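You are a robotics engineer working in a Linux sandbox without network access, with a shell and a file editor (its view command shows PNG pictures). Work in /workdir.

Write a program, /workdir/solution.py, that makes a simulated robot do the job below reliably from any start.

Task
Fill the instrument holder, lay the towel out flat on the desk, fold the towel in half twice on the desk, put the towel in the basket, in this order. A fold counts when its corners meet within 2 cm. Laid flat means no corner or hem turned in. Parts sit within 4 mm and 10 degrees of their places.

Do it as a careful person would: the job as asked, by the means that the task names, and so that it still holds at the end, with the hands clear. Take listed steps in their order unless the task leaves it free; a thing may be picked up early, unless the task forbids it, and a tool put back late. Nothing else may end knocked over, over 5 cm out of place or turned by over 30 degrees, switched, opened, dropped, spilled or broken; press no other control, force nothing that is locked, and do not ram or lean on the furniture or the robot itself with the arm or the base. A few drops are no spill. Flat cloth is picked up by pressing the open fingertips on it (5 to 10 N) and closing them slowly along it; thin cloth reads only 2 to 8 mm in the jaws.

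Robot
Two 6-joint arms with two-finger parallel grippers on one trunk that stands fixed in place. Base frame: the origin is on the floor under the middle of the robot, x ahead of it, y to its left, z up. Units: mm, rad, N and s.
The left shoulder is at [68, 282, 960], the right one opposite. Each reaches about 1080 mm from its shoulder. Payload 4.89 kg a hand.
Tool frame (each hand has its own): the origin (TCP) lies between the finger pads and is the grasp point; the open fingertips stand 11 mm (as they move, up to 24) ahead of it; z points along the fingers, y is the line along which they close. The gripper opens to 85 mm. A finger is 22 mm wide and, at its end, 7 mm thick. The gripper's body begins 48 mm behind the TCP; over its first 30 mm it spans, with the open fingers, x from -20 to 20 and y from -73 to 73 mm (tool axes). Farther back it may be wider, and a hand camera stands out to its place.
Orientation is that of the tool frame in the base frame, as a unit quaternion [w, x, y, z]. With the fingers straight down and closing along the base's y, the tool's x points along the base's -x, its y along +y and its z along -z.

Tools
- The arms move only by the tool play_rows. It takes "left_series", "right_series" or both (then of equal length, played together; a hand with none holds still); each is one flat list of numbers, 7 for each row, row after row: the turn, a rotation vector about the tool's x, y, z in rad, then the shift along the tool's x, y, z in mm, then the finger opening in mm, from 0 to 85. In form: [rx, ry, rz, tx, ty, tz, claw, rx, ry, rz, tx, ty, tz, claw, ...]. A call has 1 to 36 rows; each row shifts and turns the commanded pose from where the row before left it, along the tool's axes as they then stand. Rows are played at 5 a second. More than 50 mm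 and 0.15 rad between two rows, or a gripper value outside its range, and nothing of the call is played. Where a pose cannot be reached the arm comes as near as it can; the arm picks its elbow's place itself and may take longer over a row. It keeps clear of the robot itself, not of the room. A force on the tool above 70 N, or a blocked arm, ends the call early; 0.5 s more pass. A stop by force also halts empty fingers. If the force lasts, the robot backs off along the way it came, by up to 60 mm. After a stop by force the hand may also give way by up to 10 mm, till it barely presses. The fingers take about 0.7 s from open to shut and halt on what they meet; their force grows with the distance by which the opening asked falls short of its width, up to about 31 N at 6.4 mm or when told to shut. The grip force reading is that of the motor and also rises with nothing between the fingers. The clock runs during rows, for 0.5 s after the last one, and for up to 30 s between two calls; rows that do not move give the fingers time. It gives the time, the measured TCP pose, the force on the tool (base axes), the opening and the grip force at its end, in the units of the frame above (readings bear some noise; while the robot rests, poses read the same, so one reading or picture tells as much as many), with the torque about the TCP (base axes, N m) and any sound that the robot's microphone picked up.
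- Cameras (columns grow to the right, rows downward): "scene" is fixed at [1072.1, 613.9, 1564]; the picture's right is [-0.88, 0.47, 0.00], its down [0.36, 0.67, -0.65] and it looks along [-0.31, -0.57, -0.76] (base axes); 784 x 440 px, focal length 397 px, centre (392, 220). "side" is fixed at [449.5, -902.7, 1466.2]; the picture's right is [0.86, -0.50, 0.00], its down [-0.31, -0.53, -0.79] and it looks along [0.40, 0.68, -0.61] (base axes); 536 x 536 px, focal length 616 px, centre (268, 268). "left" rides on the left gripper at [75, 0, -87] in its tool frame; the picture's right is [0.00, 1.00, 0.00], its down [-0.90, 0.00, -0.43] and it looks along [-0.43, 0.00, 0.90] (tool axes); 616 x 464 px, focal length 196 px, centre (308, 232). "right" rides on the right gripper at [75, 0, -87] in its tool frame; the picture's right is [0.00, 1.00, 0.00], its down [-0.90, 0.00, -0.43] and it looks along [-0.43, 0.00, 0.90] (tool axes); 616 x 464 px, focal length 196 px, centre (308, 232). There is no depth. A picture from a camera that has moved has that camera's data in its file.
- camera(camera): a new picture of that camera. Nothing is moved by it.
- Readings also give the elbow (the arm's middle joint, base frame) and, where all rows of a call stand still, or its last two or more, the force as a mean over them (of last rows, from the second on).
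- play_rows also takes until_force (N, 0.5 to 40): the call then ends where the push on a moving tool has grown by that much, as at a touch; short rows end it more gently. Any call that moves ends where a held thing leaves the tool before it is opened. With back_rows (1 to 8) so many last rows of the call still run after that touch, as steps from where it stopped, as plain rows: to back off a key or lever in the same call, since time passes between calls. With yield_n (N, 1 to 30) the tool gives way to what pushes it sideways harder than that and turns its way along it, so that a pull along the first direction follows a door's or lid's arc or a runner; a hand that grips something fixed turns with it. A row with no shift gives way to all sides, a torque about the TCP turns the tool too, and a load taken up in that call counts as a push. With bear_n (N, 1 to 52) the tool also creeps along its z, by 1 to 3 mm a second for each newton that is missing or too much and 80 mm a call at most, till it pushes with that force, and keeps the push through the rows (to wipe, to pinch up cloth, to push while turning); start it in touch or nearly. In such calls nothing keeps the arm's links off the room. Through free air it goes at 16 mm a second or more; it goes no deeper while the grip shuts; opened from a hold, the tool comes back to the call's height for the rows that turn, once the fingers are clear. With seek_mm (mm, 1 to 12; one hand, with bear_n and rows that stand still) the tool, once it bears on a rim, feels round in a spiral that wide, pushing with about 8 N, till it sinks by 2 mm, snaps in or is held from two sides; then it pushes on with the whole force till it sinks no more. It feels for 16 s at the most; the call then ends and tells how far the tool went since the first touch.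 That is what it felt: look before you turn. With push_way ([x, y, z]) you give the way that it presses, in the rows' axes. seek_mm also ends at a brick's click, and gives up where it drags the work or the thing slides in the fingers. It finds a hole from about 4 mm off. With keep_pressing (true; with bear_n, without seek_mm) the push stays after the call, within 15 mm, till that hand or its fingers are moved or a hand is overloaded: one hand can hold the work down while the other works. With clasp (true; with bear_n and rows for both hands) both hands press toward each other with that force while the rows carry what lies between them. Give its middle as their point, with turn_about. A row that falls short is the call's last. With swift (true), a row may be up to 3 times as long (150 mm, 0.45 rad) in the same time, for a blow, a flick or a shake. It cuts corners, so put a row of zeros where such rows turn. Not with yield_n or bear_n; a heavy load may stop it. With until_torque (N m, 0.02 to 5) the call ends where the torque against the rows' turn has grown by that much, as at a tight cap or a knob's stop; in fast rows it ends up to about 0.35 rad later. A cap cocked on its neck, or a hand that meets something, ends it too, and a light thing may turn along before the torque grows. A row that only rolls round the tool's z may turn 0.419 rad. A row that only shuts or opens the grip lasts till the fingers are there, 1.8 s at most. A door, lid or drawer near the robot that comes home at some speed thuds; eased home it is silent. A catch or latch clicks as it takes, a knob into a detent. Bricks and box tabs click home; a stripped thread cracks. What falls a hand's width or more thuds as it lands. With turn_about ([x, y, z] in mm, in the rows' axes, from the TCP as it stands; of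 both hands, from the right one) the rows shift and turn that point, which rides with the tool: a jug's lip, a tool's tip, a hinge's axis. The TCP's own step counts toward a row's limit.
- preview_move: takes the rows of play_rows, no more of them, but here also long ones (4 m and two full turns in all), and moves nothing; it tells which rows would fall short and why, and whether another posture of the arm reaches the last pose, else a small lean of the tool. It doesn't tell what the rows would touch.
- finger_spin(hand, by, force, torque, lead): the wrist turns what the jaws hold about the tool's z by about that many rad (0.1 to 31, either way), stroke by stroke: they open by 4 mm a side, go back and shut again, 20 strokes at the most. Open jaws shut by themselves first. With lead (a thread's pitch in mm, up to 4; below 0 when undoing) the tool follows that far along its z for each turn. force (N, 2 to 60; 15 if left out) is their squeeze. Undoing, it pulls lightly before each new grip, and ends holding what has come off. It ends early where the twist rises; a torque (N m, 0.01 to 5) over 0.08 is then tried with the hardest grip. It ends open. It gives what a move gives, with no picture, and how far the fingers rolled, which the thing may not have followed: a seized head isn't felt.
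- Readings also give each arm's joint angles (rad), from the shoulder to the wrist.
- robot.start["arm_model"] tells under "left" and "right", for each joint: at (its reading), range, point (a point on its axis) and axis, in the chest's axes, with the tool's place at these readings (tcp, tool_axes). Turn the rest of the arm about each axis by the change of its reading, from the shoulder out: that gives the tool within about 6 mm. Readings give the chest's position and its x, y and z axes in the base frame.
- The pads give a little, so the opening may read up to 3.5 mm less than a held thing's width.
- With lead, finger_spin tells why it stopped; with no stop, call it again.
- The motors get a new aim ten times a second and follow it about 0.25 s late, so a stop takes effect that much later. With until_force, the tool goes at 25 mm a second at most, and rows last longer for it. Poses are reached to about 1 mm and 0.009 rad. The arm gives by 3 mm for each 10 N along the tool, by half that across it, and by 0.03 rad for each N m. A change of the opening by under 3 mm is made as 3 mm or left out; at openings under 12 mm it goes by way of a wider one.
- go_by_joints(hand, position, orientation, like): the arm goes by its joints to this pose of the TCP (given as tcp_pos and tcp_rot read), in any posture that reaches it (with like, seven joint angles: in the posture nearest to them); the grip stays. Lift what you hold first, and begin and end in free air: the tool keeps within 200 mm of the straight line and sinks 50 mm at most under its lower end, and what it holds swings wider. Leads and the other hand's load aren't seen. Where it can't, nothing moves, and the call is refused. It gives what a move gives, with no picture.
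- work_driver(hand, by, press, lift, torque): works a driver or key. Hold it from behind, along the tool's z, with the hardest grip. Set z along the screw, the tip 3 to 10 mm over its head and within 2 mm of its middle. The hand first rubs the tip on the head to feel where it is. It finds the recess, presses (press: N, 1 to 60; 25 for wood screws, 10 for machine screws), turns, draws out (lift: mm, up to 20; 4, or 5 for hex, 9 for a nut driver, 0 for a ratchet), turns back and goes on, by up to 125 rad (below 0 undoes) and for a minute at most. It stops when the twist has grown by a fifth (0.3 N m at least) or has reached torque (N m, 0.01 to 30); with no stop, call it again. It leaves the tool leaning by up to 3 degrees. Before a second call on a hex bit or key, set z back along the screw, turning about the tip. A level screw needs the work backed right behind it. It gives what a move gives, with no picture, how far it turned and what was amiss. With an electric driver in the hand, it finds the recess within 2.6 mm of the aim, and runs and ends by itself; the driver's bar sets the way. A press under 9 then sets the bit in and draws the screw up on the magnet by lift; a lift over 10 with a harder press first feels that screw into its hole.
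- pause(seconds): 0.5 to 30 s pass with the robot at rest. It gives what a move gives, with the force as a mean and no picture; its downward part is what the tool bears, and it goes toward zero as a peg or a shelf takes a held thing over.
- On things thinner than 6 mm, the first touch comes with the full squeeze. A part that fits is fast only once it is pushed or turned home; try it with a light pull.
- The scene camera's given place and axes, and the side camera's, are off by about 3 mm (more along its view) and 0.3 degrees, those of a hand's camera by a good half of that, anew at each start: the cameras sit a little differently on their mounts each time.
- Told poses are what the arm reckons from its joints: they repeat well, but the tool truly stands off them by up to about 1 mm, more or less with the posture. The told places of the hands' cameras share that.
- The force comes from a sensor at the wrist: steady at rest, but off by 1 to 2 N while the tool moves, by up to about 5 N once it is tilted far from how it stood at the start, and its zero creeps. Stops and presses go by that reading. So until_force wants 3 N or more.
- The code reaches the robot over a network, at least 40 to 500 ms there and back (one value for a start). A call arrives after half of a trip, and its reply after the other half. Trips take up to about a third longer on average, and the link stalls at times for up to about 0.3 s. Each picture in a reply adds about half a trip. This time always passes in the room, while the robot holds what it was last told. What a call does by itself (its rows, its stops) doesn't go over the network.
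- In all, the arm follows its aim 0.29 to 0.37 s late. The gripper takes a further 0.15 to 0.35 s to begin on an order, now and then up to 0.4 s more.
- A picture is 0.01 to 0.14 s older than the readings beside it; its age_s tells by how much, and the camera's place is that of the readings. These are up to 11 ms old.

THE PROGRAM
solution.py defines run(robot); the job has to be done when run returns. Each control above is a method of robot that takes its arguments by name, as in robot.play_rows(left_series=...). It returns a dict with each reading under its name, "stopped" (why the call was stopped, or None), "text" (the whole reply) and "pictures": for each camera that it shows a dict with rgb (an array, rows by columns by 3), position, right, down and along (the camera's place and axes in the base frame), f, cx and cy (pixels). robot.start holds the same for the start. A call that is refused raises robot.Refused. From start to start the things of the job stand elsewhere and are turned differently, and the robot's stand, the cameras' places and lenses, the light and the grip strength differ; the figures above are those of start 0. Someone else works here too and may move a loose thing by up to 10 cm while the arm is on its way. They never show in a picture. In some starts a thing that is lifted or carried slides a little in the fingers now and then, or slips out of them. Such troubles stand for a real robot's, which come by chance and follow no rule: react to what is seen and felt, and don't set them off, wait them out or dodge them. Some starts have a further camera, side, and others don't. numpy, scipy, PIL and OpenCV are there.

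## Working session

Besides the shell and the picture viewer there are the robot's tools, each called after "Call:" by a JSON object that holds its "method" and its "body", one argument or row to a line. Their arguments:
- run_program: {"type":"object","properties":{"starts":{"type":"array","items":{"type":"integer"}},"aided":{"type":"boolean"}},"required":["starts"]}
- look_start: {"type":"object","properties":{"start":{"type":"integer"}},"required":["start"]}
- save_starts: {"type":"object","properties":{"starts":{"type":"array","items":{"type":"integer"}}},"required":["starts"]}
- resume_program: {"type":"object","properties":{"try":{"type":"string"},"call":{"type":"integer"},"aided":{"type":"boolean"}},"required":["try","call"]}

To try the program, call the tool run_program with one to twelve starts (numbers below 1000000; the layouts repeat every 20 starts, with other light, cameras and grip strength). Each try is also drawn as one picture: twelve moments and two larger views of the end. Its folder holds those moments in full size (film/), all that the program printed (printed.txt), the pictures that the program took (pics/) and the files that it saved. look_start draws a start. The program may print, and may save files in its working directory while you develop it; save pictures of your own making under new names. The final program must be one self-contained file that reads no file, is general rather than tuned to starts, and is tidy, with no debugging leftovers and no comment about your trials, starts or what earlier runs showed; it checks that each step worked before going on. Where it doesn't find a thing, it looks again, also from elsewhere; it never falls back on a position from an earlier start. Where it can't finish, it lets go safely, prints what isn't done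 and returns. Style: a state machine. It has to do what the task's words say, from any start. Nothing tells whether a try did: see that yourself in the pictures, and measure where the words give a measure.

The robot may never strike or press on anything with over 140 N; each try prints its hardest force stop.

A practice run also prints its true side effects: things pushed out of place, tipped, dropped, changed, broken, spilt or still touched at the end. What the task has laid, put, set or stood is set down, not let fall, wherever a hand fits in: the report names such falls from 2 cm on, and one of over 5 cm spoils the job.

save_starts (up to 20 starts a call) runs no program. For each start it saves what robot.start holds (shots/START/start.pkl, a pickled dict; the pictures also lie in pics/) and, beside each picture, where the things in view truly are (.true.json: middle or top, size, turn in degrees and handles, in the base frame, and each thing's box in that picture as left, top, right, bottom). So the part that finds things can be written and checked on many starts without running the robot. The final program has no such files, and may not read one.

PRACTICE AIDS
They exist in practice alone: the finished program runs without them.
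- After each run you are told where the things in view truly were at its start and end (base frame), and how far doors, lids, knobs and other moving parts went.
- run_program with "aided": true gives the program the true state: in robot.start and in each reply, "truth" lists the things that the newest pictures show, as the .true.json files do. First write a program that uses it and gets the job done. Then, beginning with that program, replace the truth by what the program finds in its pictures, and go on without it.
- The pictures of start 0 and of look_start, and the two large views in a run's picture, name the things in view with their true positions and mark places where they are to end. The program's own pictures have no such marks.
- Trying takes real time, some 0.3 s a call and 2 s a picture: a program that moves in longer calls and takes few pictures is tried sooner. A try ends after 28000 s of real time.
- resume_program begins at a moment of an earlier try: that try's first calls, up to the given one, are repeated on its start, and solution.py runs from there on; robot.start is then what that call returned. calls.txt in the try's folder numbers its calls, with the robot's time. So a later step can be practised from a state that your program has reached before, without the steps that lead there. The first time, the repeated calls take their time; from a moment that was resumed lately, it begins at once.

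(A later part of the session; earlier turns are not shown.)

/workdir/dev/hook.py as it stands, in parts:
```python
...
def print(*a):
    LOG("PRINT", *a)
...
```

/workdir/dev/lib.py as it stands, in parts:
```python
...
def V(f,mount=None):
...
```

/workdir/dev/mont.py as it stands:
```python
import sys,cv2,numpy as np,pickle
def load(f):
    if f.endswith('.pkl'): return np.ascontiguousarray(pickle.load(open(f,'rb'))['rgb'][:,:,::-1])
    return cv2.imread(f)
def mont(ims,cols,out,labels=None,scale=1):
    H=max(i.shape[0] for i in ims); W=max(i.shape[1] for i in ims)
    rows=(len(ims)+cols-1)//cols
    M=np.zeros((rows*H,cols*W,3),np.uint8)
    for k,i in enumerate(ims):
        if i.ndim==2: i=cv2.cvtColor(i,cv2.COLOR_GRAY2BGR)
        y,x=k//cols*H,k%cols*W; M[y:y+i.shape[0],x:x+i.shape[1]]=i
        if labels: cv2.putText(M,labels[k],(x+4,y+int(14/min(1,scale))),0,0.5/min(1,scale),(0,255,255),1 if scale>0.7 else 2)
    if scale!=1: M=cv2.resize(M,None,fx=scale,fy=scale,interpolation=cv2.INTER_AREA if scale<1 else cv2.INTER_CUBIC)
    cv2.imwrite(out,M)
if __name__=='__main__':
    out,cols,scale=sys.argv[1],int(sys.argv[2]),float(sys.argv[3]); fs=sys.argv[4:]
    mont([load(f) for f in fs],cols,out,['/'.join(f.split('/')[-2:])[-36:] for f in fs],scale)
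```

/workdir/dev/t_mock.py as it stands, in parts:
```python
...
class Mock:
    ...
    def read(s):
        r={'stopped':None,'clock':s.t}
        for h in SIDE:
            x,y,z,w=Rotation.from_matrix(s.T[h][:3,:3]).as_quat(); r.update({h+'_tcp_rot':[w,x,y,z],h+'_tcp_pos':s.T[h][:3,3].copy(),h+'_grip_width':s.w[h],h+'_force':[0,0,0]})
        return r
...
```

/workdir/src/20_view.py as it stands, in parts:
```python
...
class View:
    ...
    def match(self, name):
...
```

Call:
{"method": "run_program", "body": {
  "starts": [43,48,49,51,52,53,54,56,58,65,67,41],
  "aided": true
}}

```text
start 43: the program ran to its end; ended at 741 s after 313 calls; force stops 0; side effects: none; picture: runs/021_start43/film.png
truly, at the start (base frame, mm): instrument holder middle [925.0, 287.0, 751.0], turned -86.0 degrees; tone block middle [659.0, 267.0, 758.0], turned -108.0 degrees; cowbell middle [753.0, 386.0, 755.0], turned 134.0 degrees; pitch pipe middle [862.0, 100.0, 752.0], turned 142.0 degrees; hand bell middle [643.0, -83.0, 786.0], turned 28.0 degrees; tube shaker middle [661.0, 166.0, 775.0], turned 170.0 degrees; tube shaker middle [649.0, 78.0, 775.0], turned -165.0 degrees; towel middle [803.0, -157.0, 762.0], its own corners [[861.0, -175.0, 743.0], [916.0, -76.0, 749.0], [807.0, -72.0, 748.0], [652.0, -268.0, 755.0]], 23% lying open; desk top [940.0, -100.0, 740.0], turned -90.0 degrees; basket top [790.0, -470.0, 744.0], turned -90.0 degrees; basket middle [790.0, -470.0, 760.0], turned -90.0 degrees
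truly, at the end (base frame, mm): instrument holder middle [925.0, 288.0, 751.0], turned -86.0 degrees; tone block middle [984.0, 332.0, 764.0], turned -86.0 degrees; cowbell middle [862.0, 338.0, 761.0], turned -86.0 degrees; pitch pipe middle [870.0, 228.0, 758.0], turned 144.0 degrees; hand bell middle [927.0, 312.0, 792.0], turned 63.0 degrees; tube shaker middle [995.0, 226.0, 781.0], turned 174.0 degrees; tube shaker middle [934.0, 223.0, 781.0], turned -163.0 degrees; towel middle [795.0, -472.0, 755.0], its own corners [[692.0, -407.0, 763.0], [665.0, -413.0, 753.0], [690.0, -397.0, 749.0], [699.0, -389.0, 756.0]], 27% lying open; desk top [940.0, -100.0, 740.0], turned -90.0 degrees; basket top [790.0, -470.0, 744.0], turned -90.0 degrees; basket middle [790.0, -470.0, 760.0], turned -90.0 degrees

start 48: the program ran to its end; ended at 813 s after 355 calls; force stops 0; side effects: none; picture: runs/021_start48/film.png
truly, at the start (base frame, mm): instrument holder middle [918.0, 191.0, 751.0], turned 110.0 degrees; tone block middle [645.0, 302.0, 758.0], turned 86.0 degrees; cowbell middle [817.0, 432.0, 755.0], turned -76.0 degrees; pitch pipe middle [711.0, 159.0, 752.0], turned 148.0 degrees; hand bell middle [695.0, -45.0, 786.0], turned -36.0 degrees; tube shaker middle [727.0, 285.0, 775.0], turned 65.0 degrees; tube shaker middle [721.0, 60.0, 775.0], turned -136.0 degrees; towel middle [833.0, -147.0, 764.0], its own corners [[897.0, -139.0, 743.0], [902.0, -29.0, 748.0], [796.0, -63.0, 743.0], [720.0, -301.0, 748.0]], 24% lying open; desk top [940.0, -100.0, 740.0], turned -90.0 degrees; basket top [790.0, -470.0, 744.0], turned -90.0 degrees
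truly, at the end (base frame, mm): instrument holder middle [918.0, 191.0, 751.0], turned 110.0 degrees; tone block middle [873.0, 132.0, 764.0], turned 110.0 degrees; cowbell middle [992.0, 160.0, 761.0], turned 110.0 degrees; pitch pipe middle [953.0, 264.0, 758.0], turned -177.0 degrees; hand bell middle [923.0, 167.0, 792.0], turned -16.0 degrees; tube shaker middle [833.0, 230.0, 781.0], turned 55.0 degrees; tube shaker middle [892.0, 252.0, 781.0], turned -130.0 degrees; towel middle [793.0, -473.0, 758.0], its own corners [[685.0, -402.0, 747.0], [688.0, -411.0, 767.0], [694.0, -394.0, 761.0], [690.0, -398.0, 752.0]], 26% lying open; desk top [940.0, -100.0, 740.0], turned -90.0 degrees; basket top [790.0, -470.0, 744.0], turned -90.0 degrees; basket middle [790.0, -470.0, 760.0], turned -90.0 degrees

start 49: the program ran to its end; ended at 686 s after 314 calls; force stops 0; side effects: none; picture: runs/021_start49/film.png
truly, at the start (base frame, mm): instrument holder middle [893.0, 347.0, 751.0], turned -87.0 degrees; tone block middle [674.0, 417.0, 758.0], turned -163.0 degrees; cowbell middle [738.0, 328.0, 755.0], turned -95.0 degrees; pitch pipe middle [656.0, 127.0, 752.0], turned -58.0 degrees; hand bell middle [763.0, 134.0, 786.0], turned -127.0 degrees; tube shaker middle [681.0, -30.0, 775.0], turned -99.0 degrees; tube shaker middle [934.0, 51.0, 775.0], turned 54.0 degrees; towel middle [867.0, -138.0, 764.0], its own corners [[922.0, -160.0, 743.0], [985.0, -66.0, 754.0], [875.0, -47.0, 747.0], [715.0, -222.0, 779.0]], 23% lying open; desk top [940.0, -100.0, 740.0], turned -90.0 degrees; basket top [790.0, -470.0, 744.0], turned -90.0 degrees
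truly, at the end (base frame, mm): instrument holder middle [893.0, 347.0, 751.0], turned -87.0 degrees; tone block middle [953.0, 391.0, 764.0], turned -87.0 degrees; cowbell middle [830.0, 399.0, 761.0], turned -87.0 degrees; pitch pipe middle [837.0, 288.0, 758.0], turned -41.0 degrees; hand bell middle [894.0, 374.0, 792.0], turned -109.0 degrees; tube shaker middle [901.0, 283.0, 781.0], turned -66.0 degrees; tube shaker middle [962.0, 285.0, 781.0], turned 72.0 degrees; towel middle [791.0, -471.0, 756.0], its own corners [[688.0, -411.0, 765.0], [656.0, -422.0, 755.0], [684.0, -400.0, 750.0], [693.0, -399.0, 761.0]], 27% lying open; desk top [940.0, -100.0, 740.0], turned -90.0 degrees; basket top [790.0, -470.0, 744.0], turned -90.0 degrees; basket middle [790.0, -470.0, 760.0], turned -90.0 degrees

start 51: the program ran to its end; ended at 1171 s after 401 calls; force stops 0; side effects: none; picture: runs/021_start51/film.png
truly, at the start (base frame, mm): instrument holder middle [940.0, 231.0, 751.0], turned 2.0 degrees; tone block middle [644.0, 315.0, 758.0], turned -86.0 degrees; cowbell middle [713.0, 53.0, 755.0], turned 87.0 degrees; pitch pipe middle [700.0, 160.0, 752.0], turned 95.0 degrees; hand bell middle [906.0, 37.0, 786.0], turned -89.0 degrees; tube shaker middle [716.0, -41.0, 775.0], turned 178.0 degrees; tube shaker middle [717.0, 289.0, 775.0], turned -73.0 degrees; towel middle [789.0, -197.0, 764.0], its own corners [[845.0, -212.0, 743.0], [902.0, -115.0, 754.0], [779.0, -109.0, 753.0], [634.0, -289.0, 744.0]], 22% lying open; desk top [940.0, -100.0, 740.0], turned -90.0 degrees; basket top [790.0, -470.0, 744.0], turned -90.0 degrees
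truly, at the end (base frame, mm): instrument holder middle [940.0, 231.0, 751.0], turned 2.0 degrees; tone block middle [896.0, 292.0, 764.0], turned 2.0 degrees; cowbell middle [887.0, 170.0, 761.0], turned 3.0 degrees; pitch pipe middle [996.0, 175.0, 758.0], turned 97.0 degrees; hand bell middle [915.0, 233.0, 792.0], turned -71.0 degrees; tube shaker middle [1006.0, 238.0, 781.0], turned 150.0 degrees; tube shaker middle [1003.0, 299.0, 781.0], turned -87.0 degrees; towel middle [798.0, -100.0, 743.0], its own corners [[563.0, -233.0, 729.0], [587.0, 60.0, 744.0], [1030.0, 30.0, 753.0], [1018.0, -262.0, 744.0]], 99% lying open; desk top [940.0, -100.0, 740.0], turned -90.0 degrees; basket top [790.0, -470.0, 744.0], turned -90.0 degrees; leaflet middle [1163.0, 199.0, 873.0], turned -90.0 degrees; basket middle [790.0, -470.0, 760.0], turned -90.0 degrees

start 52: the program ran to its end; ended at 789 s after 341 calls; force stops 0; side effects: none; picture: runs/021_start52/film.png
truly, at the start (base frame, mm): instrument holder middle [928.0, 211.0, 751.0], turned -162.0 degrees; tone block middle [815.0, 419.0, 758.0], turned 124.0 degrees; cowbell middle [686.0, 256.0, 755.0], turned -62.0 degrees; pitch pipe middle [826.0, 11.0, 752.0], turned 127.0 degrees; hand bell middle [652.0, 76.0, 786.0], turned 99.0 degrees; tube shaker middle [722.0, 95.0, 775.0], turned -33.0 degrees; tube shaker middle [716.0, 364.0, 775.0], turned 52.0 degrees; towel middle [783.0, -151.0, 764.0], its own corners [[841.0, -160.0, 743.0], [883.0, -58.0, 751.0], [772.0, -64.0, 749.0], [661.0, -270.0, 743.0]], 23% lying open; desk top [940.0, -100.0, 740.0], turned -90.0 degrees; basket top [790.0, -470.0, 744.0], turned -90.0 degrees; basket middle [790.0, -470.0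, 760.0], turned -90.0 degrees
truly, at the end (base frame, mm): instrument holder middle [928.0, 211.0, 751.0], turned -162.0 degrees; tone block middle [987.0, 165.0, 764.0], turned -161.0 degrees; cowbell middle [960.0, 285.0, 761.0], turned -162.0 degrees; pitch pipe middle [856.0, 248.0, 758.0], turned 145.0 degrees; hand bell middle [953.0, 215.0, 792.0], turned -153.0 degrees; tube shaker middle [886.0, 128.0, 781.0], turned -30.0 degrees; tube shaker middle [867.0, 186.0, 781.0], turned 11.0 degrees; towel middle [794.0, -473.0, 755.0], its own corners [[688.0, -412.0, 764.0], [666.0, -413.0, 753.0], [690.0, -399.0, 751.0], [693.0, -397.0, 763.0]], 27% lying open; desk top [940.0, -100.0, 740.0], turned -90.0 degrees; basket top [790.0, -470.0, 744.0], turned -90.0 degrees; basket middle [790.0, -470.0, 760.0], turned -90.0 degrees

start 53: the program ran to its end; ended at 948 s after 388 calls; force stops 0; side effects: none; picture: runs/021_start53/film.png
truly, at the start (base frame, mm): instrument holder middle [935.0, 297.0, 751.0], turned -12.0 degrees; tone block middle [642.0, 363.0, 758.0], turned -99.0 degrees; cowbell middle [892.0, 108.0, 755.0], turned 155.0 degrees; pitch pipe middle [747.0, 280.0, 752.0], turned 66.0 degrees; hand bell middle [741.0, 440.0, 786.0], turned 135.0 degrees; tube shaker middle [693.0, 191.0, 775.0], turned -44.0 degrees; tube shaker middle [706.0, -38.0, 775.0], turned -178.0 degrees; towel middle [766.0, -142.0, 764.0], its own corners [[816.0, -176.0, 743.0], [898.0, -100.0, 744.0], [800.0, -64.0, 755.0], [581.0, -183.0, 747.0]], 22% lying open; desk top [940.0, -100.0, 740.0], turned -90.0 degrees; basket top [790.0, -470.0, 744.0], turned -90.0 degrees; basket middle [790.0, -470.0, 760.0], turned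 -90.0 degrees
truly, at the end (base frame, mm): instrument holder middle [935.0, 297.0, 751.0], turned -12.0 degrees; tone block middle [909.0, 367.0, 764.0], turned 168.0 degrees; cowbell middle [870.0, 251.0, 761.0], turned -13.0 degrees; pitch pipe middle [976.0, 228.0, 758.0], turned 68.0 degrees; hand bell middle [912.0, 305.0, 792.0], turned 123.0 degrees; tube shaker middle [1013.0, 347.0, 781.0], turned -40.0 degrees; tube shaker middle [1000.0, 287.0, 781.0], turned -115.0 degrees; towel middle [788.0, -476.0, 757.0], its own corners [[649.0, -439.0, 753.0], [687.0, -414.0, 777.0], [685.0, -401.0, 762.0], [683.0, -403.0, 750.0]], 27% lying open; desk top [940.0, -100.0, 740.0], turned -90.0 degrees; basket top [790.0, -470.0, 744.0], turned -90.0 degrees; basket middle [790.0, -470.0, 760.0], turned -90.0 degrees

start 54: the program ran to its end; ended at 857 s after 343 calls; force stops 0; side effects: none; picture: runs/021_start54/film.png
truly, at the start (base frame, mm): instrument holder middle [940.0, 255.0, 751.0], turned -85.0 degrees; tone block middle [664.0, 294.0, 758.0], turned -86.0 degrees; cowbell middle [805.0, 5.0, 755.0], turned 178.0 degrees; pitch pipe middle [703.0, 30.0, 752.0], turned 142.0 degrees; hand bell middle [773.0, 280.0, 786.0], turned -144.0 degrees; tube shaker middle [743.0, 142.0, 775.0], turned -130.0 degrees; tube shaker middle [660.0, 424.0, 775.0], turned -89.0 degrees; towel middle [789.0, -160.0, 763.0], its own corners [[851.0, -167.0, 743.0], [888.0, -63.0, 752.0], [783.0, -71.0, 747.0], [634.0, -275.0, 747.0]], 24% lying open; desk top [940.0, -100.0, 740.0], turned -90.0 degrees; basket top [790.0, -470.0, 744.0], turned -90.0 degrees; basket middle [790.0, -470.0, 760.0], turned -90.0 degrees
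truly, at the end (base frame, mm): instrument holder middle [934.0, 350.0, 751.0], turned -64.0 degrees; tone block middle [971.0, 412.0, 765.0], turned -64.0 degrees; cowbell middle [856.0, 371.0, 761.0], turned -64.0 degrees; pitch pipe middle [906.0, 272.0, 758.0], turned 166.0 degrees; hand bell middle [926.0, 373.0, 792.0], turned -117.0 degrees; tube shaker middle [1023.0, 319.0, 781.0], turned -105.0 degrees; tube shaker middle [966.0, 292.0, 781.0], turned -103.0 degrees; towel middle [789.0, -474.0, 757.0], its own corners [[690.0, -395.0, 759.0], [682.0, -402.0, 756.0], [683.0, -402.0, 747.0], [689.0, -409.0, 770.0]], 27% lying open; desk top [940.0, -100.0, 740.0], turned -90.0 degrees; basket top [790.0, -470.0, 744.0], turned -90.0 degrees; basket middle [790.0, -470.0, 760.0], turned -90.0 degrees

start 56: the program ran to its end; ended at 703 s after 324 calls; force stops 0; side effects: none; picture: runs/021_start56/film.png
truly, at the start (base frame, mm): instrument holder middle [915.0, 157.0, 751.0], turned -71.0 degrees; tone block middle [702.0, 301.0, 758.0], turned 101.0 degrees; cowbell middle [646.0, 163.0, 755.0], turned 109.0 degrees; pitch pipe middle [693.0, -8.0, 752.0], turned -96.0 degrees; hand bell middle [740.0, 113.0, 786.0], turned -73.0 degrees; tube shaker middle [721.0, 188.0, 775.0], turned 117.0 degrees; tube shaker middle [641.0, 69.0, 775.0], turned -55.0 degrees; towel middle [822.0, -154.0, 763.0], its own corners [[882.0, -155.0, 743.0], [904.0, -48.0, 747.0], [806.0, -62.0, 747.0], [685.0, -286.0, 772.0]], 24% lying open; desk top [940.0, -100.0, 740.0], turned -90.0 degrees; basket top [790.0, -470.0, 744.0], turned -90.0 degrees; basket middle [790.0, -470.0, 760.0], turned -90.0 degrees
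truly, at the end (base frame, mm): instrument holder middle [915.0, 157.0, 751.0], turned -71.0 degrees; tone block middle [961.0, 215.0, 764.0], turned -71.0 degrees; cowbell middle [841.0, 190.0, 761.0], turned -72.0 degrees; pitch pipe middle [877.0, 85.0, 758.0], turned -76.0 degrees; hand bell middle [909.0, 182.0, 792.0], turned -70.0 degrees; tube shaker middle [997.0, 116.0, 781.0], turned 122.0 degrees; tube shaker middle [938.0, 97.0, 781.0], turned -34.0 degrees; towel middle [791.0, -474.0, 757.0], its own corners [[693.0, -393.0, 765.0], [683.0, -402.0, 755.0], [686.0, -401.0, 747.0], [690.0, -409.0, 769.0]], 27% lying open; desk top [940.0, -100.0, 740.0], turned -90.0 degrees; basket top [790.0, -470.0, 744.0], turned -90.0 degrees; basket middle [790.0, -470.0, 760.0], turned -90.0 degrees

start 58: the program ran to its end; ended at 822 s after 373 calls; force stops 0; side effects: none; picture: runs/021_start58/film.png
truly, at the start (base frame, mm): instrument holder middle [918.0, 165.0, 751.0], turned 116.0 degrees; tone block middle [630.0, 240.0, 758.0], turned -89.0 degrees; cowbell middle [798.0, 430.0, 755.0], turned 74.0 degrees; pitch pipe middle [733.0, 233.0, 752.0], turned -86.0 degrees; hand bell middle [681.0, -37.0, 786.0], turned -85.0 degrees; tube shaker middle [735.0, 141.0, 775.0], turned 47.0 degrees; tube shaker middle [644.0, 98.0, 775.0], turned 3.0 degrees; towel middle [754.0, -145.0, 763.0], its own corners [[814.0, -148.0, 743.0], [850.0, -42.0, 754.0], [743.0, -59.0, 750.0], [623.0, -267.0, 743.0]], 22% lying open; desk top [940.0, -100.0, 740.0], turned -90.0 degrees; basket top [790.0, -470.0, 744.0], turned -90.0 degrees; basket middle [790.0, -470.0, 760.0], turned -90.0 degrees
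truly, at the end (base frame, mm): instrument holder middle [918.0, 165.0, 751.0], turned 116.0 degrees; tone block middle [879.0, 103.0, 764.0], turned -64.0 degrees; cowbell middle [994.0, 142.0, 761.0], turned 115.0 degrees; pitch pipe middle [945.0, 241.0, 758.0], turned -47.0 degrees; hand bell middle [925.0, 141.0, 792.0], turned -59.0 degrees; tube shaker middle [829.0, 195.0, 781.0], turned 58.0 degrees; tube shaker middle [885.0, 223.0, 781.0], turned 14.0 degrees; towel middle [793.0, -473.0, 758.0], its own corners [[696.0, -396.0, 765.0], [693.0, -395.0, 756.0], [691.0, -395.0, 747.0], [695.0, -409.0, 769.0]], 26% lying open; desk top [940.0, -100.0, 740.0], turned -90.0 degrees; basket top [790.0, -470.0, 744.0], turned -90.0 degrees; basket middle [790.0, -470.0, 760.0], turned -90.0 degrees

start 65: the program ran to its end; ended at 895 s after 440 calls; force stops 0; side effects: trap towel on the floor; picture: runs/021_start65/film.png
truly, at the start (base frame, mm): instrument holder middle [911.0, 121.0, 751.0], turned -168.0 degrees; tone block middle [703.0, 413.0, 758.0], turned -99.0 degrees; cowbell middle [912.0, 375.0, 755.0], turned -4.0 degrees; pitch pipe middle [709.0, 20.0, 752.0], turned 80.0 degrees; hand bell middle [973.0, 298.0, 786.0], turned 164.0 degrees; tube shaker middle [662.0, 182.0, 775.0], turned 10.0 degrees; tube shaker middle [728.0, 156.0, 775.0], turned 31.0 degrees; towel middle [796.0, -204.0, 763.0], its own corners [[859.0, -196.0, 743.0], [865.0, -87.0, 748.0], [770.0, -117.0, 748.0], [682.0, -359.0, 748.0]], 24% lying open; desk top [940.0, -100.0, 740.0], turned -90.0 degrees; basket top [790.0, -470.0, 744.0], turned -90.0 degrees; basket middle [790.0, -470.0, 760.0], turned -90.0 degrees
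truly, at the end (base frame, mm): instrument holder middle [940.0, 121.0, 751.0], turned -161.0 degrees; tone block middle [997.0, 75.0, 764.0], turned -161.0 degrees; cowbell middle [973.0, 194.0, 761.0], turned -161.0 degrees; pitch pipe middle [867.0, 159.0, 758.0], turned 100.0 degrees; hand bell middle [964.0, 125.0, 792.0], turned 166.0 degrees; tube shaker middle [878.0, 96.0, 781.0], turned -14.0 degrees; tube shaker middle [899.0, 36.0, 781.0], turned 21.0 degrees; towel middle [558.0, 73.0, 19.0], its own corners [[530.0, 43.0, 3.0], [586.0, 147.0, 3.0], [453.0, 83.0, 8.0], [489.0, 167.0, 5.0]], 26% lying open; desk top [940.0, -100.0, 740.0], turned -90.0 degrees; basket top [790.0, -470.0, 744.0], turned -90.0 degrees

start 67: the program ran to its end; ended at 680 s after 277 calls; force stops 0; side effects: none; picture: runs/021_start67/film.png
truly, at the start (base frame, mm): instrument holder middle [917.0, 153.0, 751.0], turned 101.0 degrees; tone block middle [822.0, 384.0, 758.0], turned -103.0 degrees; cowbell middle [723.0, 271.0, 755.0], turned -91.0 degrees; pitch pipe middle [732.0, 470.0, 752.0], turned 60.0 degrees; hand bell middle [647.0, 170.0, 786.0], turned 178.0 degrees; tube shaker middle [683.0, -23.0, 775.0], turned -113.0 degrees; tube shaker middle [782.0, -12.0, 775.0], turned -102.0 degrees; towel middle [818.0, -189.0, 763.0], its own corners [[870.0, -220.0, 743.0], [944.0, -137.0, 746.0], [847.0, -103.0, 746.0], [655.0, -240.0, 782.0]], 23% lying open; desk top [940.0, -100.0, 740.0], turned -90.0 degrees; basket top [790.0, -470.0, 744.0], turned -90.0 degrees; basket middle [790.0, -470.0, 760.0], turned -90.0 degrees
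truly, at the end (base frame, mm): instrument holder middle [917.0, 153.0, 751.0], turned 101.0 degrees; tone block middle [862.0, 103.0, 764.0], turned 101.0 degrees; cowbell middle [985.0, 111.0, 761.0], turned 100.0 degrees; pitch pipe middle [963.0, 219.0, 758.0], turned 146.0 degrees; hand bell middle [918.0, 128.0, 792.0], turned -172.0 degrees; tube shaker middle [900.0, 218.0, 781.0], turned -87.0 degrees; tube shaker middle [840.0, 206.0, 781.0], turned -91.0 degrees; towel middle [787.0, -475.0, 758.0], its own corners [[683.0, -418.0, 774.0], [660.0, -447.0, 747.0], [670.0, -416.0, 755.0], [685.0, -407.0, 755.0]], 26% lying open; desk top [940.0, -100.0, 740.0], turned -90.0 degrees; basket top [790.0, -470.0, 744.0], turned -90.0 degrees; basket middle [790.0, -470.0, 760.0], turned -90.0 degrees

start 41: the program ran to its end; ended at 642 s after 280 calls; force stops 0; side effects: none; picture: runs/021_start41/film.png
truly, at the start (base frame, mm): instrument holder middle [903.0, 259.0, 751.0], turned -82.0 degrees; tone block middle [662.0, 372.0, 758.0], turned -89.0 degrees; cowbell middle [740.0, 400.0, 755.0], turned 86.0 degrees; pitch pipe middle [710.0, 158.0, 752.0], turned -119.0 degrees; hand bell middle [786.0, -9.0, 786.0], turned 29.0 degrees; tube shaker middle [749.0, 314.0, 775.0], turned 97.0 degrees; tube shaker middle [624.0, 52.0, 775.0], turned -138.0 degrees; towel middle [778.0, -102.0, 763.0], its own corners [[838.0, -114.0, 743.0], [882.0, -15.0, 754.0], [761.0, -6.0, 762.0], [628.0, -220.0, 751.0]], 23% lying open; desk top [940.0, -100.0, 740.0], turned -90.0 degrees; basket top [790.0, -470.0, 744.0], turned -90.0 degrees
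truly, at the end (base frame, mm): instrument holder middle [903.0, 259.0, 751.0], turned -82.0 degrees; tone block middle [959.0, 307.0, 764.0], turned 97.0 degrees; cowbell middle [837.0, 306.0, 761.0], turned -82.0 degrees; pitch pipe middle [853.0, 196.0, 758.0], turned -109.0 degrees; hand bell middle [902.0, 285.0, 792.0], turned 38.0 degrees; tube shaker middle [978.0, 202.0, 781.0], turned 91.0 degrees; tube shaker middle [916.0, 194.0, 781.0], turned -131.0 degrees; towel middle [792.0, -475.0, 756.0], its own corners [[687.0, -404.0, 747.0], [689.0, -401.0, 760.0], [687.0, -414.0, 764.0], [657.0, -428.0, 752.0]], 27% lying open; desk top [940.0, -100.0, 740.0], turned -90.0 degrees; basket top [790.0, -470.0, 744.0], turned -90.0 degrees; basket middle [790.0, -470.0, 760.0], turned -90.0 degrees
```

```bash
cd /workdir/runs; cat > ../dev/fo.py <<'E'
import sys,re
import numpy as np
for d in sys.argv[1:]:
    out=[]; on=False; T=None
    for l in open(d+'/log.txt'):
        if l.startswith('STATE'): on=bool(re.search('fold|basket',l))
        m=re.search(r'snap \S+ \((\[\[.*?\]\])',l)
        if m: T=np.array(eval(m.group(1)))
        if not on: continue
        def g():
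            D=np.linalg.norm(T[:,None,:2]-T[:,:2],axis=2)[np.triu_indices(4,1)]; D=np.sort(D[D<120]).round().astype(int)
            return ','.join(map(str,D[-2:]))
        if l.startswith('square'): out.append('s'+g())
        if l.startswith('PRINT'): out.append(l[6:50].strip())
        if l.startswith('clamped'): out.append('x%s w%s'%(T[T[:,0]<630][:,0].astype(int),l[10:].strip()))
        m=re.match(r'(folded\? \d|basket\?) (\[\[.*?\]\])',l)
        if m:
            C=np.array(eval(m.group(2))); out.append('%s G%s %s\n    '%(l[0].upper(),g(),np.linalg.norm(C-np.roll(C,-1,0),axis=1).round().astype(int)))
    print(d[-3:],' '.join(out).strip())
E
python3 ../dev/fo.py 021_*
```

```text
t41 s s s x[578 576] w[2.7, 2.7] F G3,4 [228 298 226 304]
     s3,4 s4,5 s4,4 x[575 573] w[5.7, 5.1] F G9,9 [145 231 143 235]
     s9,9 s13,13 s13,14 s13,14 x[576 578 572 574] w[10.0] B G38,42 [229 136 252 126]
     Done: the holder is filled and the folded to
t43 s s x[581 578] w[2.9, 2.9] F G1,4 [230 301 229 305]
     s1,4 s1,4 s1,4 s1,3 x[576 577] w[5.3, 4.8] F G9,16 [143 232 153 234]
     s9,16 s13,17 s14,19 x[573 575 576 578] w[9.7] B G30,42 [227 135 255 134]
     Done: the holder is filled and the folded to
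t48 s s s x[577 579] w[2.6, 2.3] F G1,4 [228 298 228 303]
     s1,4 s2,3 s1,3 s2,3 x[574 577] w[5.3, 5.0] F G8,12 [144 233 152 232]
     s8,12 s11,16 s11,17 s11,17 x[573 573 578 574] w[9.2] B G13,18 [230 142 231 156]
     Done: the holder is filled and the folded to
t49 s s s x[580 581] w[2.9, 2.9] F G2,4 [228 295 228 302]
     s2,4 s3,4 s3,4 s3,4 x[577 579] w[5.1, 5.1] F G10,11 [144 230 141 233]
     s10,11 s15,17 s14,16 s15,17 x[574 576 579 578] w[10.1] B G36,44 [222 132 255 129]
     Done: the holder is filled and the folded to
t51 
t52 s s s x[576 575] w[2.9, 2.9] F G2,4 [227 298 226 302]
     s2,4 s3,5 s2,3 x[577 579] w[4.8, 4.8] F G8,9 [142 230 142 235]
     s8,9 s13,15 s12,15 s13,16 x[571 574 574 575] w[9.1] B G28,31 [227 137 249 141]
     Done: the holder is filled and the folded to
t53 s s s x[582 581] w[2.7, 2.3] F G3,4 [227 295 228 302]
     s3,4 s3,4 s2,3 s3,3 x[578 580] w[4.8, 4.4] F G11,11 [142 230 142 233]
     s11,11 s15,17 s14,16 s14,16 x[575 575 577 578] w[9.2] B G50,52 [231 138 213 145]
     Done: the holder is filled and the folded to
t54 s s s x[578 576] w[2.7, 2.4] F G4,4 [230 297 232 305]
     s4,4 s3,4 s3,4 x[579 575] w[4.8, 4.8] F G9,12 [145 233 153 237]
     s9,12 s10,16 s10,15 s10,15 x[575 571 572 572] w[9.5] B G11,14 [238 139 223 161]
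     Done: the holder is filled and the folded to
t56 s s x[577 579] w[2.7, 2.7] F G1,2 [227 294 225 301]
     s1,2 s2,3 s2,3 s3,4 x[574 574] w[5.7, 5.1] F G12,15 [142 230 152 233]
     s12,15 s10,18 s10,17 s10,17 x[576 571 570 570] w[10.0] B G13,16 [235 135 225 154]
     Done: the holder is filled and the folded to
t58 s s x[578 579] w[2.8, 2.8] F G2,6 [227 299 228 305]
     s2,6 s2,5 s2,6 x[579 578] w[4.5, 4.5] F G6,8 [141 232 141 236]
     s6,8 s11,14 s11,14 s11,14 x[576 575 574 574] w[9.2] B G14,15 [231 139 231 149]
     Done: the holder is filled and the folded to
t65 find basket: row 1 steps farther than a row Gave up at 'take corner'. Not done: lay the
t67 s s x[579 578] w[2.3, 2.3] F G1,3 [228 296 228 305]
     s1,3 s1,3 s2,4 x[579 581] w[4.4, 4.4] F G6,12 [146 232 150 234]
     s6,12 s12,15 s11,15 s11,15 x[573 576 576 579] w[8.8] B G37,47 [232 134 237 138]
     Done: the holder is filled and the folded to
```

```bash
cd /workdir/runs; for s in 41 49 53 67 58; do echo == $s; awk '/STATE check fold 1/{p=1} p' 021_start$s/log.txt | grep snap | sed 's/\.0//g; s/.*snap //' | awk 'NR!=2 && NR!=3 && NR!=4' | cut -c1-120; done; python3 - <<'E'
exec(open('/workdir/dev/lib.py').read())
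ims=[];lab=[]
for s in (41,53,58):
    fs=sorted(glob.glob(f'/workdir/runs/021_start{s}/s*.pkl'))[-4:]
    for f in fs:
        v=V(f); ims.append(np.uint8(255*(v.bgr[30:350,140:480]/255)**.7)); lab.append(f[-17:-10])
mont(ims,4,'/workdir/v/a.png',lab)
E
```

```text
== 41
s058_right ([[865, 2, 749], [866, 0, 759], [858, 5, 762], [867, 5, 743]], 0.25, 773)
s062_right ([[611, -42, 749], [613, -41, 759], [607, -52, 761], [609, -39, 743]], 0.26, 771)
s063_right ([[577, -42, 749], [578, -41, 758], [572, -53, 761], [574, -39, 743]], 0.26, 772)
s064_right ([[576, -41, 749], [578, -40, 758], [572, -52, 760], [574, -38, 743]], 0.26, 773)
s065_right ([[774, -400, 1031], [813, -405, 1029], [808, -414, 1043], [763, -401, 1030]], 06, 1043)
s066_right ([[689, -406, 754], [696, -402, 768], [705, -409, 777], [663, -432, 764]], 0.25, 788)
s067_right ([[687, -404, 747], [689, -401, 760], [687, -414, 764], [657, -428, 752]], 0.27, 776)
== 49
s062_right ([[857, 24, 761], [868, 24, 745], [866, 20, 751], [864, 21, 758]], 0.27, 773)
s066_right ([[608, -31, 761], [610, -14, 745], [613, -17, 750], [612, -19, 758]], 0.26, 770)
s067_right ([[576, -31, 761], [578, -15, 745], [581, -18, 750], [580, -20, 758]], 0.26, 772)
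s068_right ([[574, -31, 761], [576, -14, 744], [579, -17, 750], [578, -19, 758]], 0.26, 773)
s069_right ([[811, -412, 1045], [777, -391, 1030], [800, -393, 1028], [814, -401, 1035]], 06, 1045)
s070_right ([[701, -415, 786], [659, -427, 763], [686, -402, 765], [695, -403, 766]], 0.25, 787)
s071_right ([[688, -411, 765], [656, -422, 755], [684, -400, 750], [693, -399, 761]], 0.27, 776)
== 53
s077_right ([[866, 20, 743], [855, 17, 768], [866, 16, 757], [865, 17, 749]], 0.26, 772)
s081_right ([[609, -20, 743], [609, -37, 767], [611, -23, 757], [611, -22, 749]], 0.26, 770)
s082_right ([[576, -20, 742], [576, -36, 767], [578, -22, 756], [578, -22, 748]], 0.26, 771)
s083_right ([[575, -18, 741], [575, -34, 766], [577, -21, 756], [578, -20, 747]], 0.26, 772)
s084_right ([[778, -395, 1031], [812, -416, 1043], [802, -397, 1037], [789, -395, 1033]], 06, 1044)
s085_right ([[655, -431, 762], [706, -414, 790], [691, -402, 769], [688, -403, 763]], 0.26, 790)
s086_right ([[649, -439, 753], [687, -414, 777], [685, -401, 762], [683, -403, 750]], 0.27, 785)
== 67
s058_right ([[848, -57, 760], [854, -57, 743], [854, -58, 749], [859, -61, 757]], 0.26, 771)
s062_right ([[611, -108, 760], [614, -96, 743], [614, -97, 749], [617, -94, 757]], 0.26, 769)
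s063_right ([[574, -113, 759], [576, -102, 742], [577, -102, 748], [580, -99, 756]], 0.26, 770)
s064_right ([[573, -111, 759], [576, -100, 742], [576, -100, 748], [579, -97, 756]], 0.26, 771)
s065_right ([[817, -421, 1045], [784, -404, 1033], [803, -405, 1038], [822, -408, 1032]], 06, 1045)
s066_right ([[708, -410, 787], [665, -432, 761], [679, -410, 765], [702, -397, 761]], 0.25, 792)
s067_right ([[683, -418, 774], [660, -447, 747], [670, -416, 755], [685, -407, 755]], 0.26, 785)
== 58
s070_right ([[852, -53, 757], [850, -53, 750], [854, -51, 744], [846, -52, 763]], 0.26, 769)
s074_right ([[609, -98, 757], [608, -100, 750], [606, -95, 744], [606, -109, 762]], 0.26, 770)
s075_right ([[577, -97, 756], [576, -99, 749], [575, -94, 743], [574, -108, 761]], 0.26, 770)
s076_right ([[576, -96, 756], [575, -97, 748], [574, -93, 742], [574, -107, 761]], 0.26, 770)
s077_right ([[802, -395, 1036], [783, -396, 1033], [770, -393, 1032], [803, -409, 1043]], 06, 1043)
s078_right ([[696, -404, 776], [692, -405, 771], [687, -401, 757], [700, -416, 782]], 0.25, 786)
s079_right ([[696, -396, 765], [693, -395, 756], [691, -395, 747], [695, -409, 769]], 0.26, 777)
```

View /workdir/v/a.png

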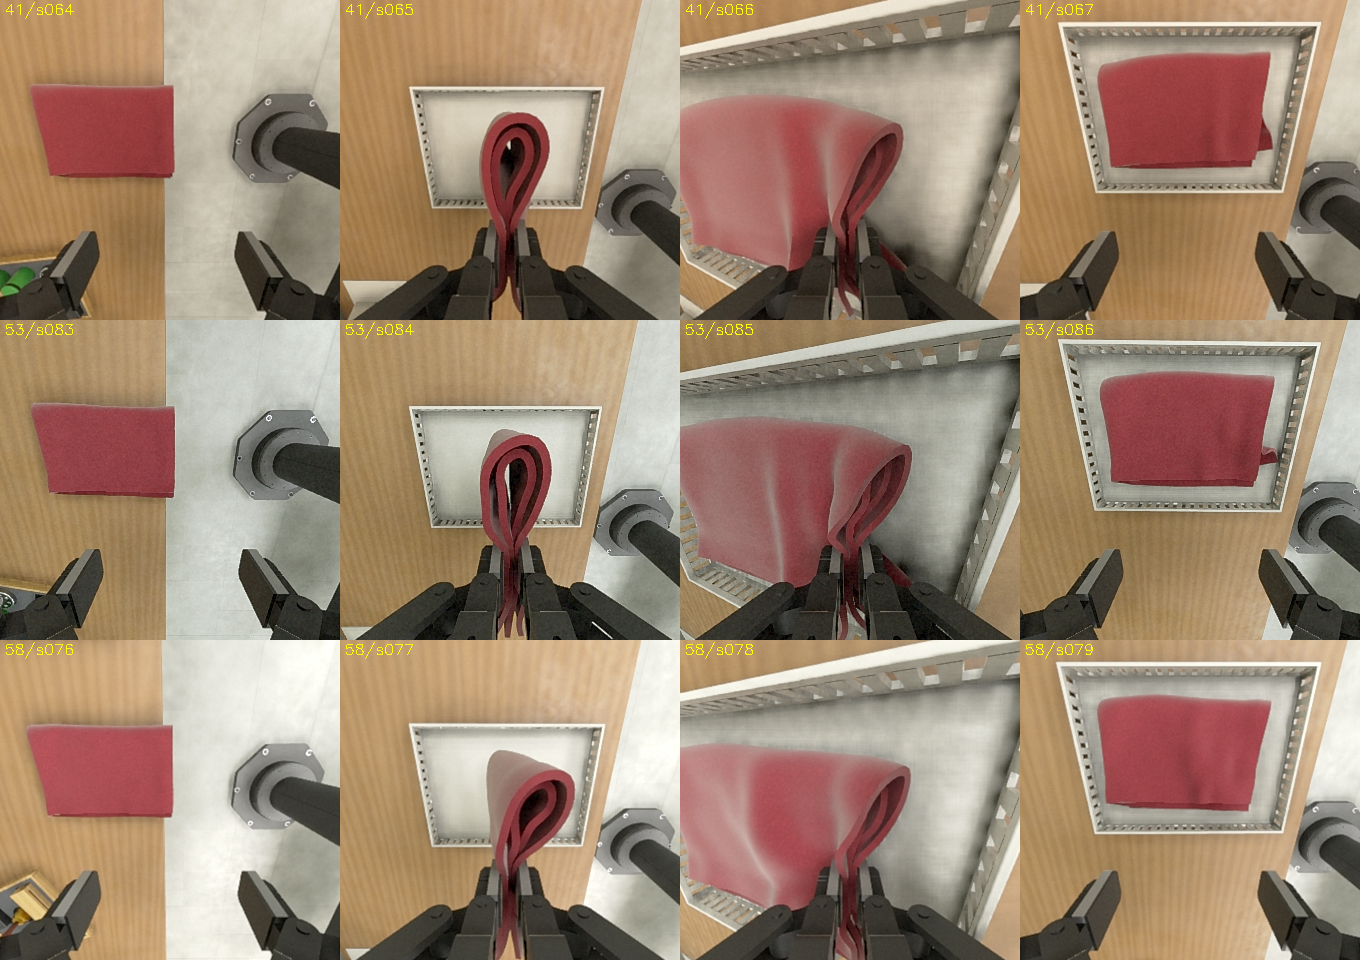

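```bash
cd /workdir/runs; cat > ../dev/st.sh <<'E'
for d in "$@"; do echo -n "== ${d: -3} "; awk '/STATE find basket 0/{p=1} p' $d/log.txt | grep -E "^(STATE|PRINT|pinched|spread|clamped 1)" | grep -vE "STATE (find basket [1-9]|recover|check fold|check bas)" | awk '/^STATE/{printf "; %s@%d", ($2=="fold"||$2=="put"?$2:($2=="check"?"ck":$3)), $NF} /^PRINT/{printf " !%s", substr($0,index($0,":")+2,28)} /^pinched/{printf " %s%s", substr($2,1,1), $3} /^spread/{printf " g%d", $2} /^clamped/{printf " %s%s", $3,$4}'; echo; done
E
bash ../dev/st.sh 021_*; grep -h -E "^proud" 021_*/log.txt | tr '\n' ';'; grep -E "^PRINT (pick|place|check holder|set)" 021_*/log.txt | cut -c10-100
```

```text
== t41 ; basket@241; corner@248 r4.3; tail@264 l4.3; diagonal@297 g538; neighbour@322 r4.3; flat@338 g252; ck@361; over@365 [2.7,2.7] g258; ck@413; fold@431 [2.7,2.7]; fold@492; put@559 !the holder is filled and the
== t43 ; basket@285; corner@291 r6.4; tail@312 l9.2; diagonal@343 g511; tail@357 l4.4; diagonal@400 g535; neighbour@426 r4.4; flat@443 g256; ck@467; over@470 [2.9,2.9] g262; ck@531; fold@549 [2.9,2.9]; fold@594; put@672 !the holder is filled and the
== t48 ; basket@240; corner@247 r4.0; tail@267 l4.0; diagonal@299 g538; neighbour@323 r5.3; flat@338 g241; ck@361 !the towel does not lie flat; corner@377 r4.0; tail@392 l4.3; diagonal@424 g535; neighbour@448 r4.3; flat@463 g250; ck@486; over@505 [2.6,2.3] g262; ck@566; fold@585 [2.6,2.3]; fold@645; put@729 !the holder is filled and the
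== t49 ; basket@222; corner@228 r8.4; tail@243 l8.0; diagonal@276 g428; tail@288 l4.8; diagonal@327 g522; neighbour@353 r4.0; flat@370 g261; ck@392; over@396 [2.9,2.9] g259; ck@455; fold@472 [2.9,2.9]; fold@531; put@607 !the holder is filled and the
== t51 ; basket@252; corner@259 r3.5; tail@276 l3.5; diagonal@311 g538; neighbour@337 r3.9; flat@353 g242; ck@377 !the towel does not lie flat; corner@396 r4.7; tail@416 l3.9; diagonal@455 g538; neighbour@481 r3.9; flat@497 g255; ck@521 !the towel does not lie flat; corner@540 r3.5; tail@566 l3.9; diagonal@599 g539; neighbour@626 r3.9; flat@641 g241; ck@666 !the towel does not lie flat; corner@684 r3.5; tail@709 l3.5; diagonal@748 g537; neighbour@774 r3.9; flat@790 g255; ck@815 !the towel does not lie flat; corner@833 r3.9; tail@857 l3.9; diagonal@897 g537; neighbour@923 r3.9; flat@939 g255; ck@965 !the towel does not lie flat; corner@983 r3.5; tail@999 l8.2; diagonal@1033 g537; neighbour@1059 r3.9; flat@1076 g255; ck@1100; over@1104 [3.5,2.3] g244
== t52 ; basket@237; corner@244 r7.2; tail@259 l8.0; diagonal@294 g484; tail@307 r4.0; diagonal@348 g535; neighbour@374 r0.0 !the right hand pinched no cl; tail@397 r3.6; diagonal@438 g538; neighbour@463 r4.0; flat@478 g211; ck@501; over@505 [2.5,2.5] g258; ck@564; fold@582 [2.9,2.9]; fold@642; put@708 !the holder is filled and the
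== t53 ; basket@275; corner@281 r7.1; tail@296 l4.0; diagonal@328 g462; tail@341 r4.0; diagonal@380 g522; neighbour@407 r3.6; flat@422 g296; ck@445 !the towel does not lie flat; corner@464 r3.6; tail@486 l4.4; diagonal@517 g442; tail@529 r5.2; diagonal@568 g536; neighbour@594 r4.0; flat@610 g227; ck@633; over@637 [2.3,2.3] g259; ck@699; fold@718 [2.7,2.3]; fold@781; put@863 !the holder is filled and the
== t54 ; basket@316; corner@323 r6.5; tail@344 l10.9; diagonal@376 g420; tail@388 l8.0; diagonal@428 g484; tail@441 l4.4; diagonal@481 g534; neighbour@508 r1.5; tail@535 !a move ended early: stopped ; tail@540 r4.4; diagonal@572 g537; neighbour@597 r4.4; flat@612 g252; ck@636; fold@640 [2.7,2.4]; fold@702; put@771 !the holder is filled and the
== t56 ; basket@248; corner@252 r4.9; tail@267 l4.1; diagonal@301 g431; tail@312 r4.3; diagonal@348 g538; neighbour@372 r4.1; flat@387 g263; ck@409; over@431 [2.7,2.7] g256; ck@488; fold@506 [2.7,2.7]; fold@551; put@628 !the holder is filled and the
== t58 ; basket@217; corner@223 r4.5; tail@237 l7.2; diagonal@269 g462; tail@280 r3.5; diagonal@320 g473; tail@332 l4.5; diagonal@370 g537; neighbour@395 r4.0; flat@409 g247; ck@432 !the towel does not lie flat; corner@447 r4.0; tail@463 l4.0; diagonal@493 g539; neighbour@516 r4.0; flat@530 g261; ck@552; over@569 [2.5,2.8] g259; ck@624; fold@643 [2.8,2.8]; fold@687; put@747 !the holder is filled and the
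== t65 ; basket@389; corner@394 r4.8; tail@410 l8.4; diagonal@442 g411; tail@452 l7.1; diagonal@489 g451; tail@500 r4.1; diagonal@538 g483; tail@550 l8.0; diagonal@587 g538; neighbour@611 r1.3; tail@634 l7.6; diagonal@670 g537; tail@682 !the towel is not in view; corner@721 !the towel is not on the desk; corner@740 !the towel is not on the desk; corner@757 !the towel is not on the desk; corner@774 !the towel is not on the desk; corner@792 !the towel is not on the desk; corner@809 !the towel is not on the desk; corner@826 !the towel is not on the desk; corner@843 !the towel is not on the desk; corner@861 !the towel is not on the desk !row 1 steps farther than a r !lay the towel flat and fold 
== t67 ; basket@248; corner@254 r6.4; tail@276 l4.0; diagonal@309 g538; neighbour@337 r4.0; flat@356 g243; ck@380; over@384 [2.3,2.3] g262; ck@448; fold@469 [2.3,2.3]; fold@520; put@592 !the holder is filled and the
proud 2 2.34 room 25.0;proud 2 1.99 room 25.0;proud 2 1.58 room 25.0;proud 2 2.06 room 25.0;proud 2 1.79 room 25.0;proud 0 0.54 room 17.89;proud 1 1.53 room 25.0;proud 2 2.0 room 23.56;proud 3 -0.57 room 24.74;43/log.txt:PRINT place part: a move ended early: stopped in row 19 (left hand): the held th
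53/log.txt:PRINT pick part: the tube shaker is not where it was
54/log.txt:PRINT place part: a move ended early: stopped in row 15 (left hand): the held th
56/log.txt:PRINT pick part: the tube shaker is not where it was
65/log.txt:PRINT place part: a move ended early: stopped in row 22 (left hand): the held th
65/log.txt:PRINT place part: a move ended early: stopped in row 8 (left hand): the held thi
65/log.txt:PRINT place part: the holder is not in view
```

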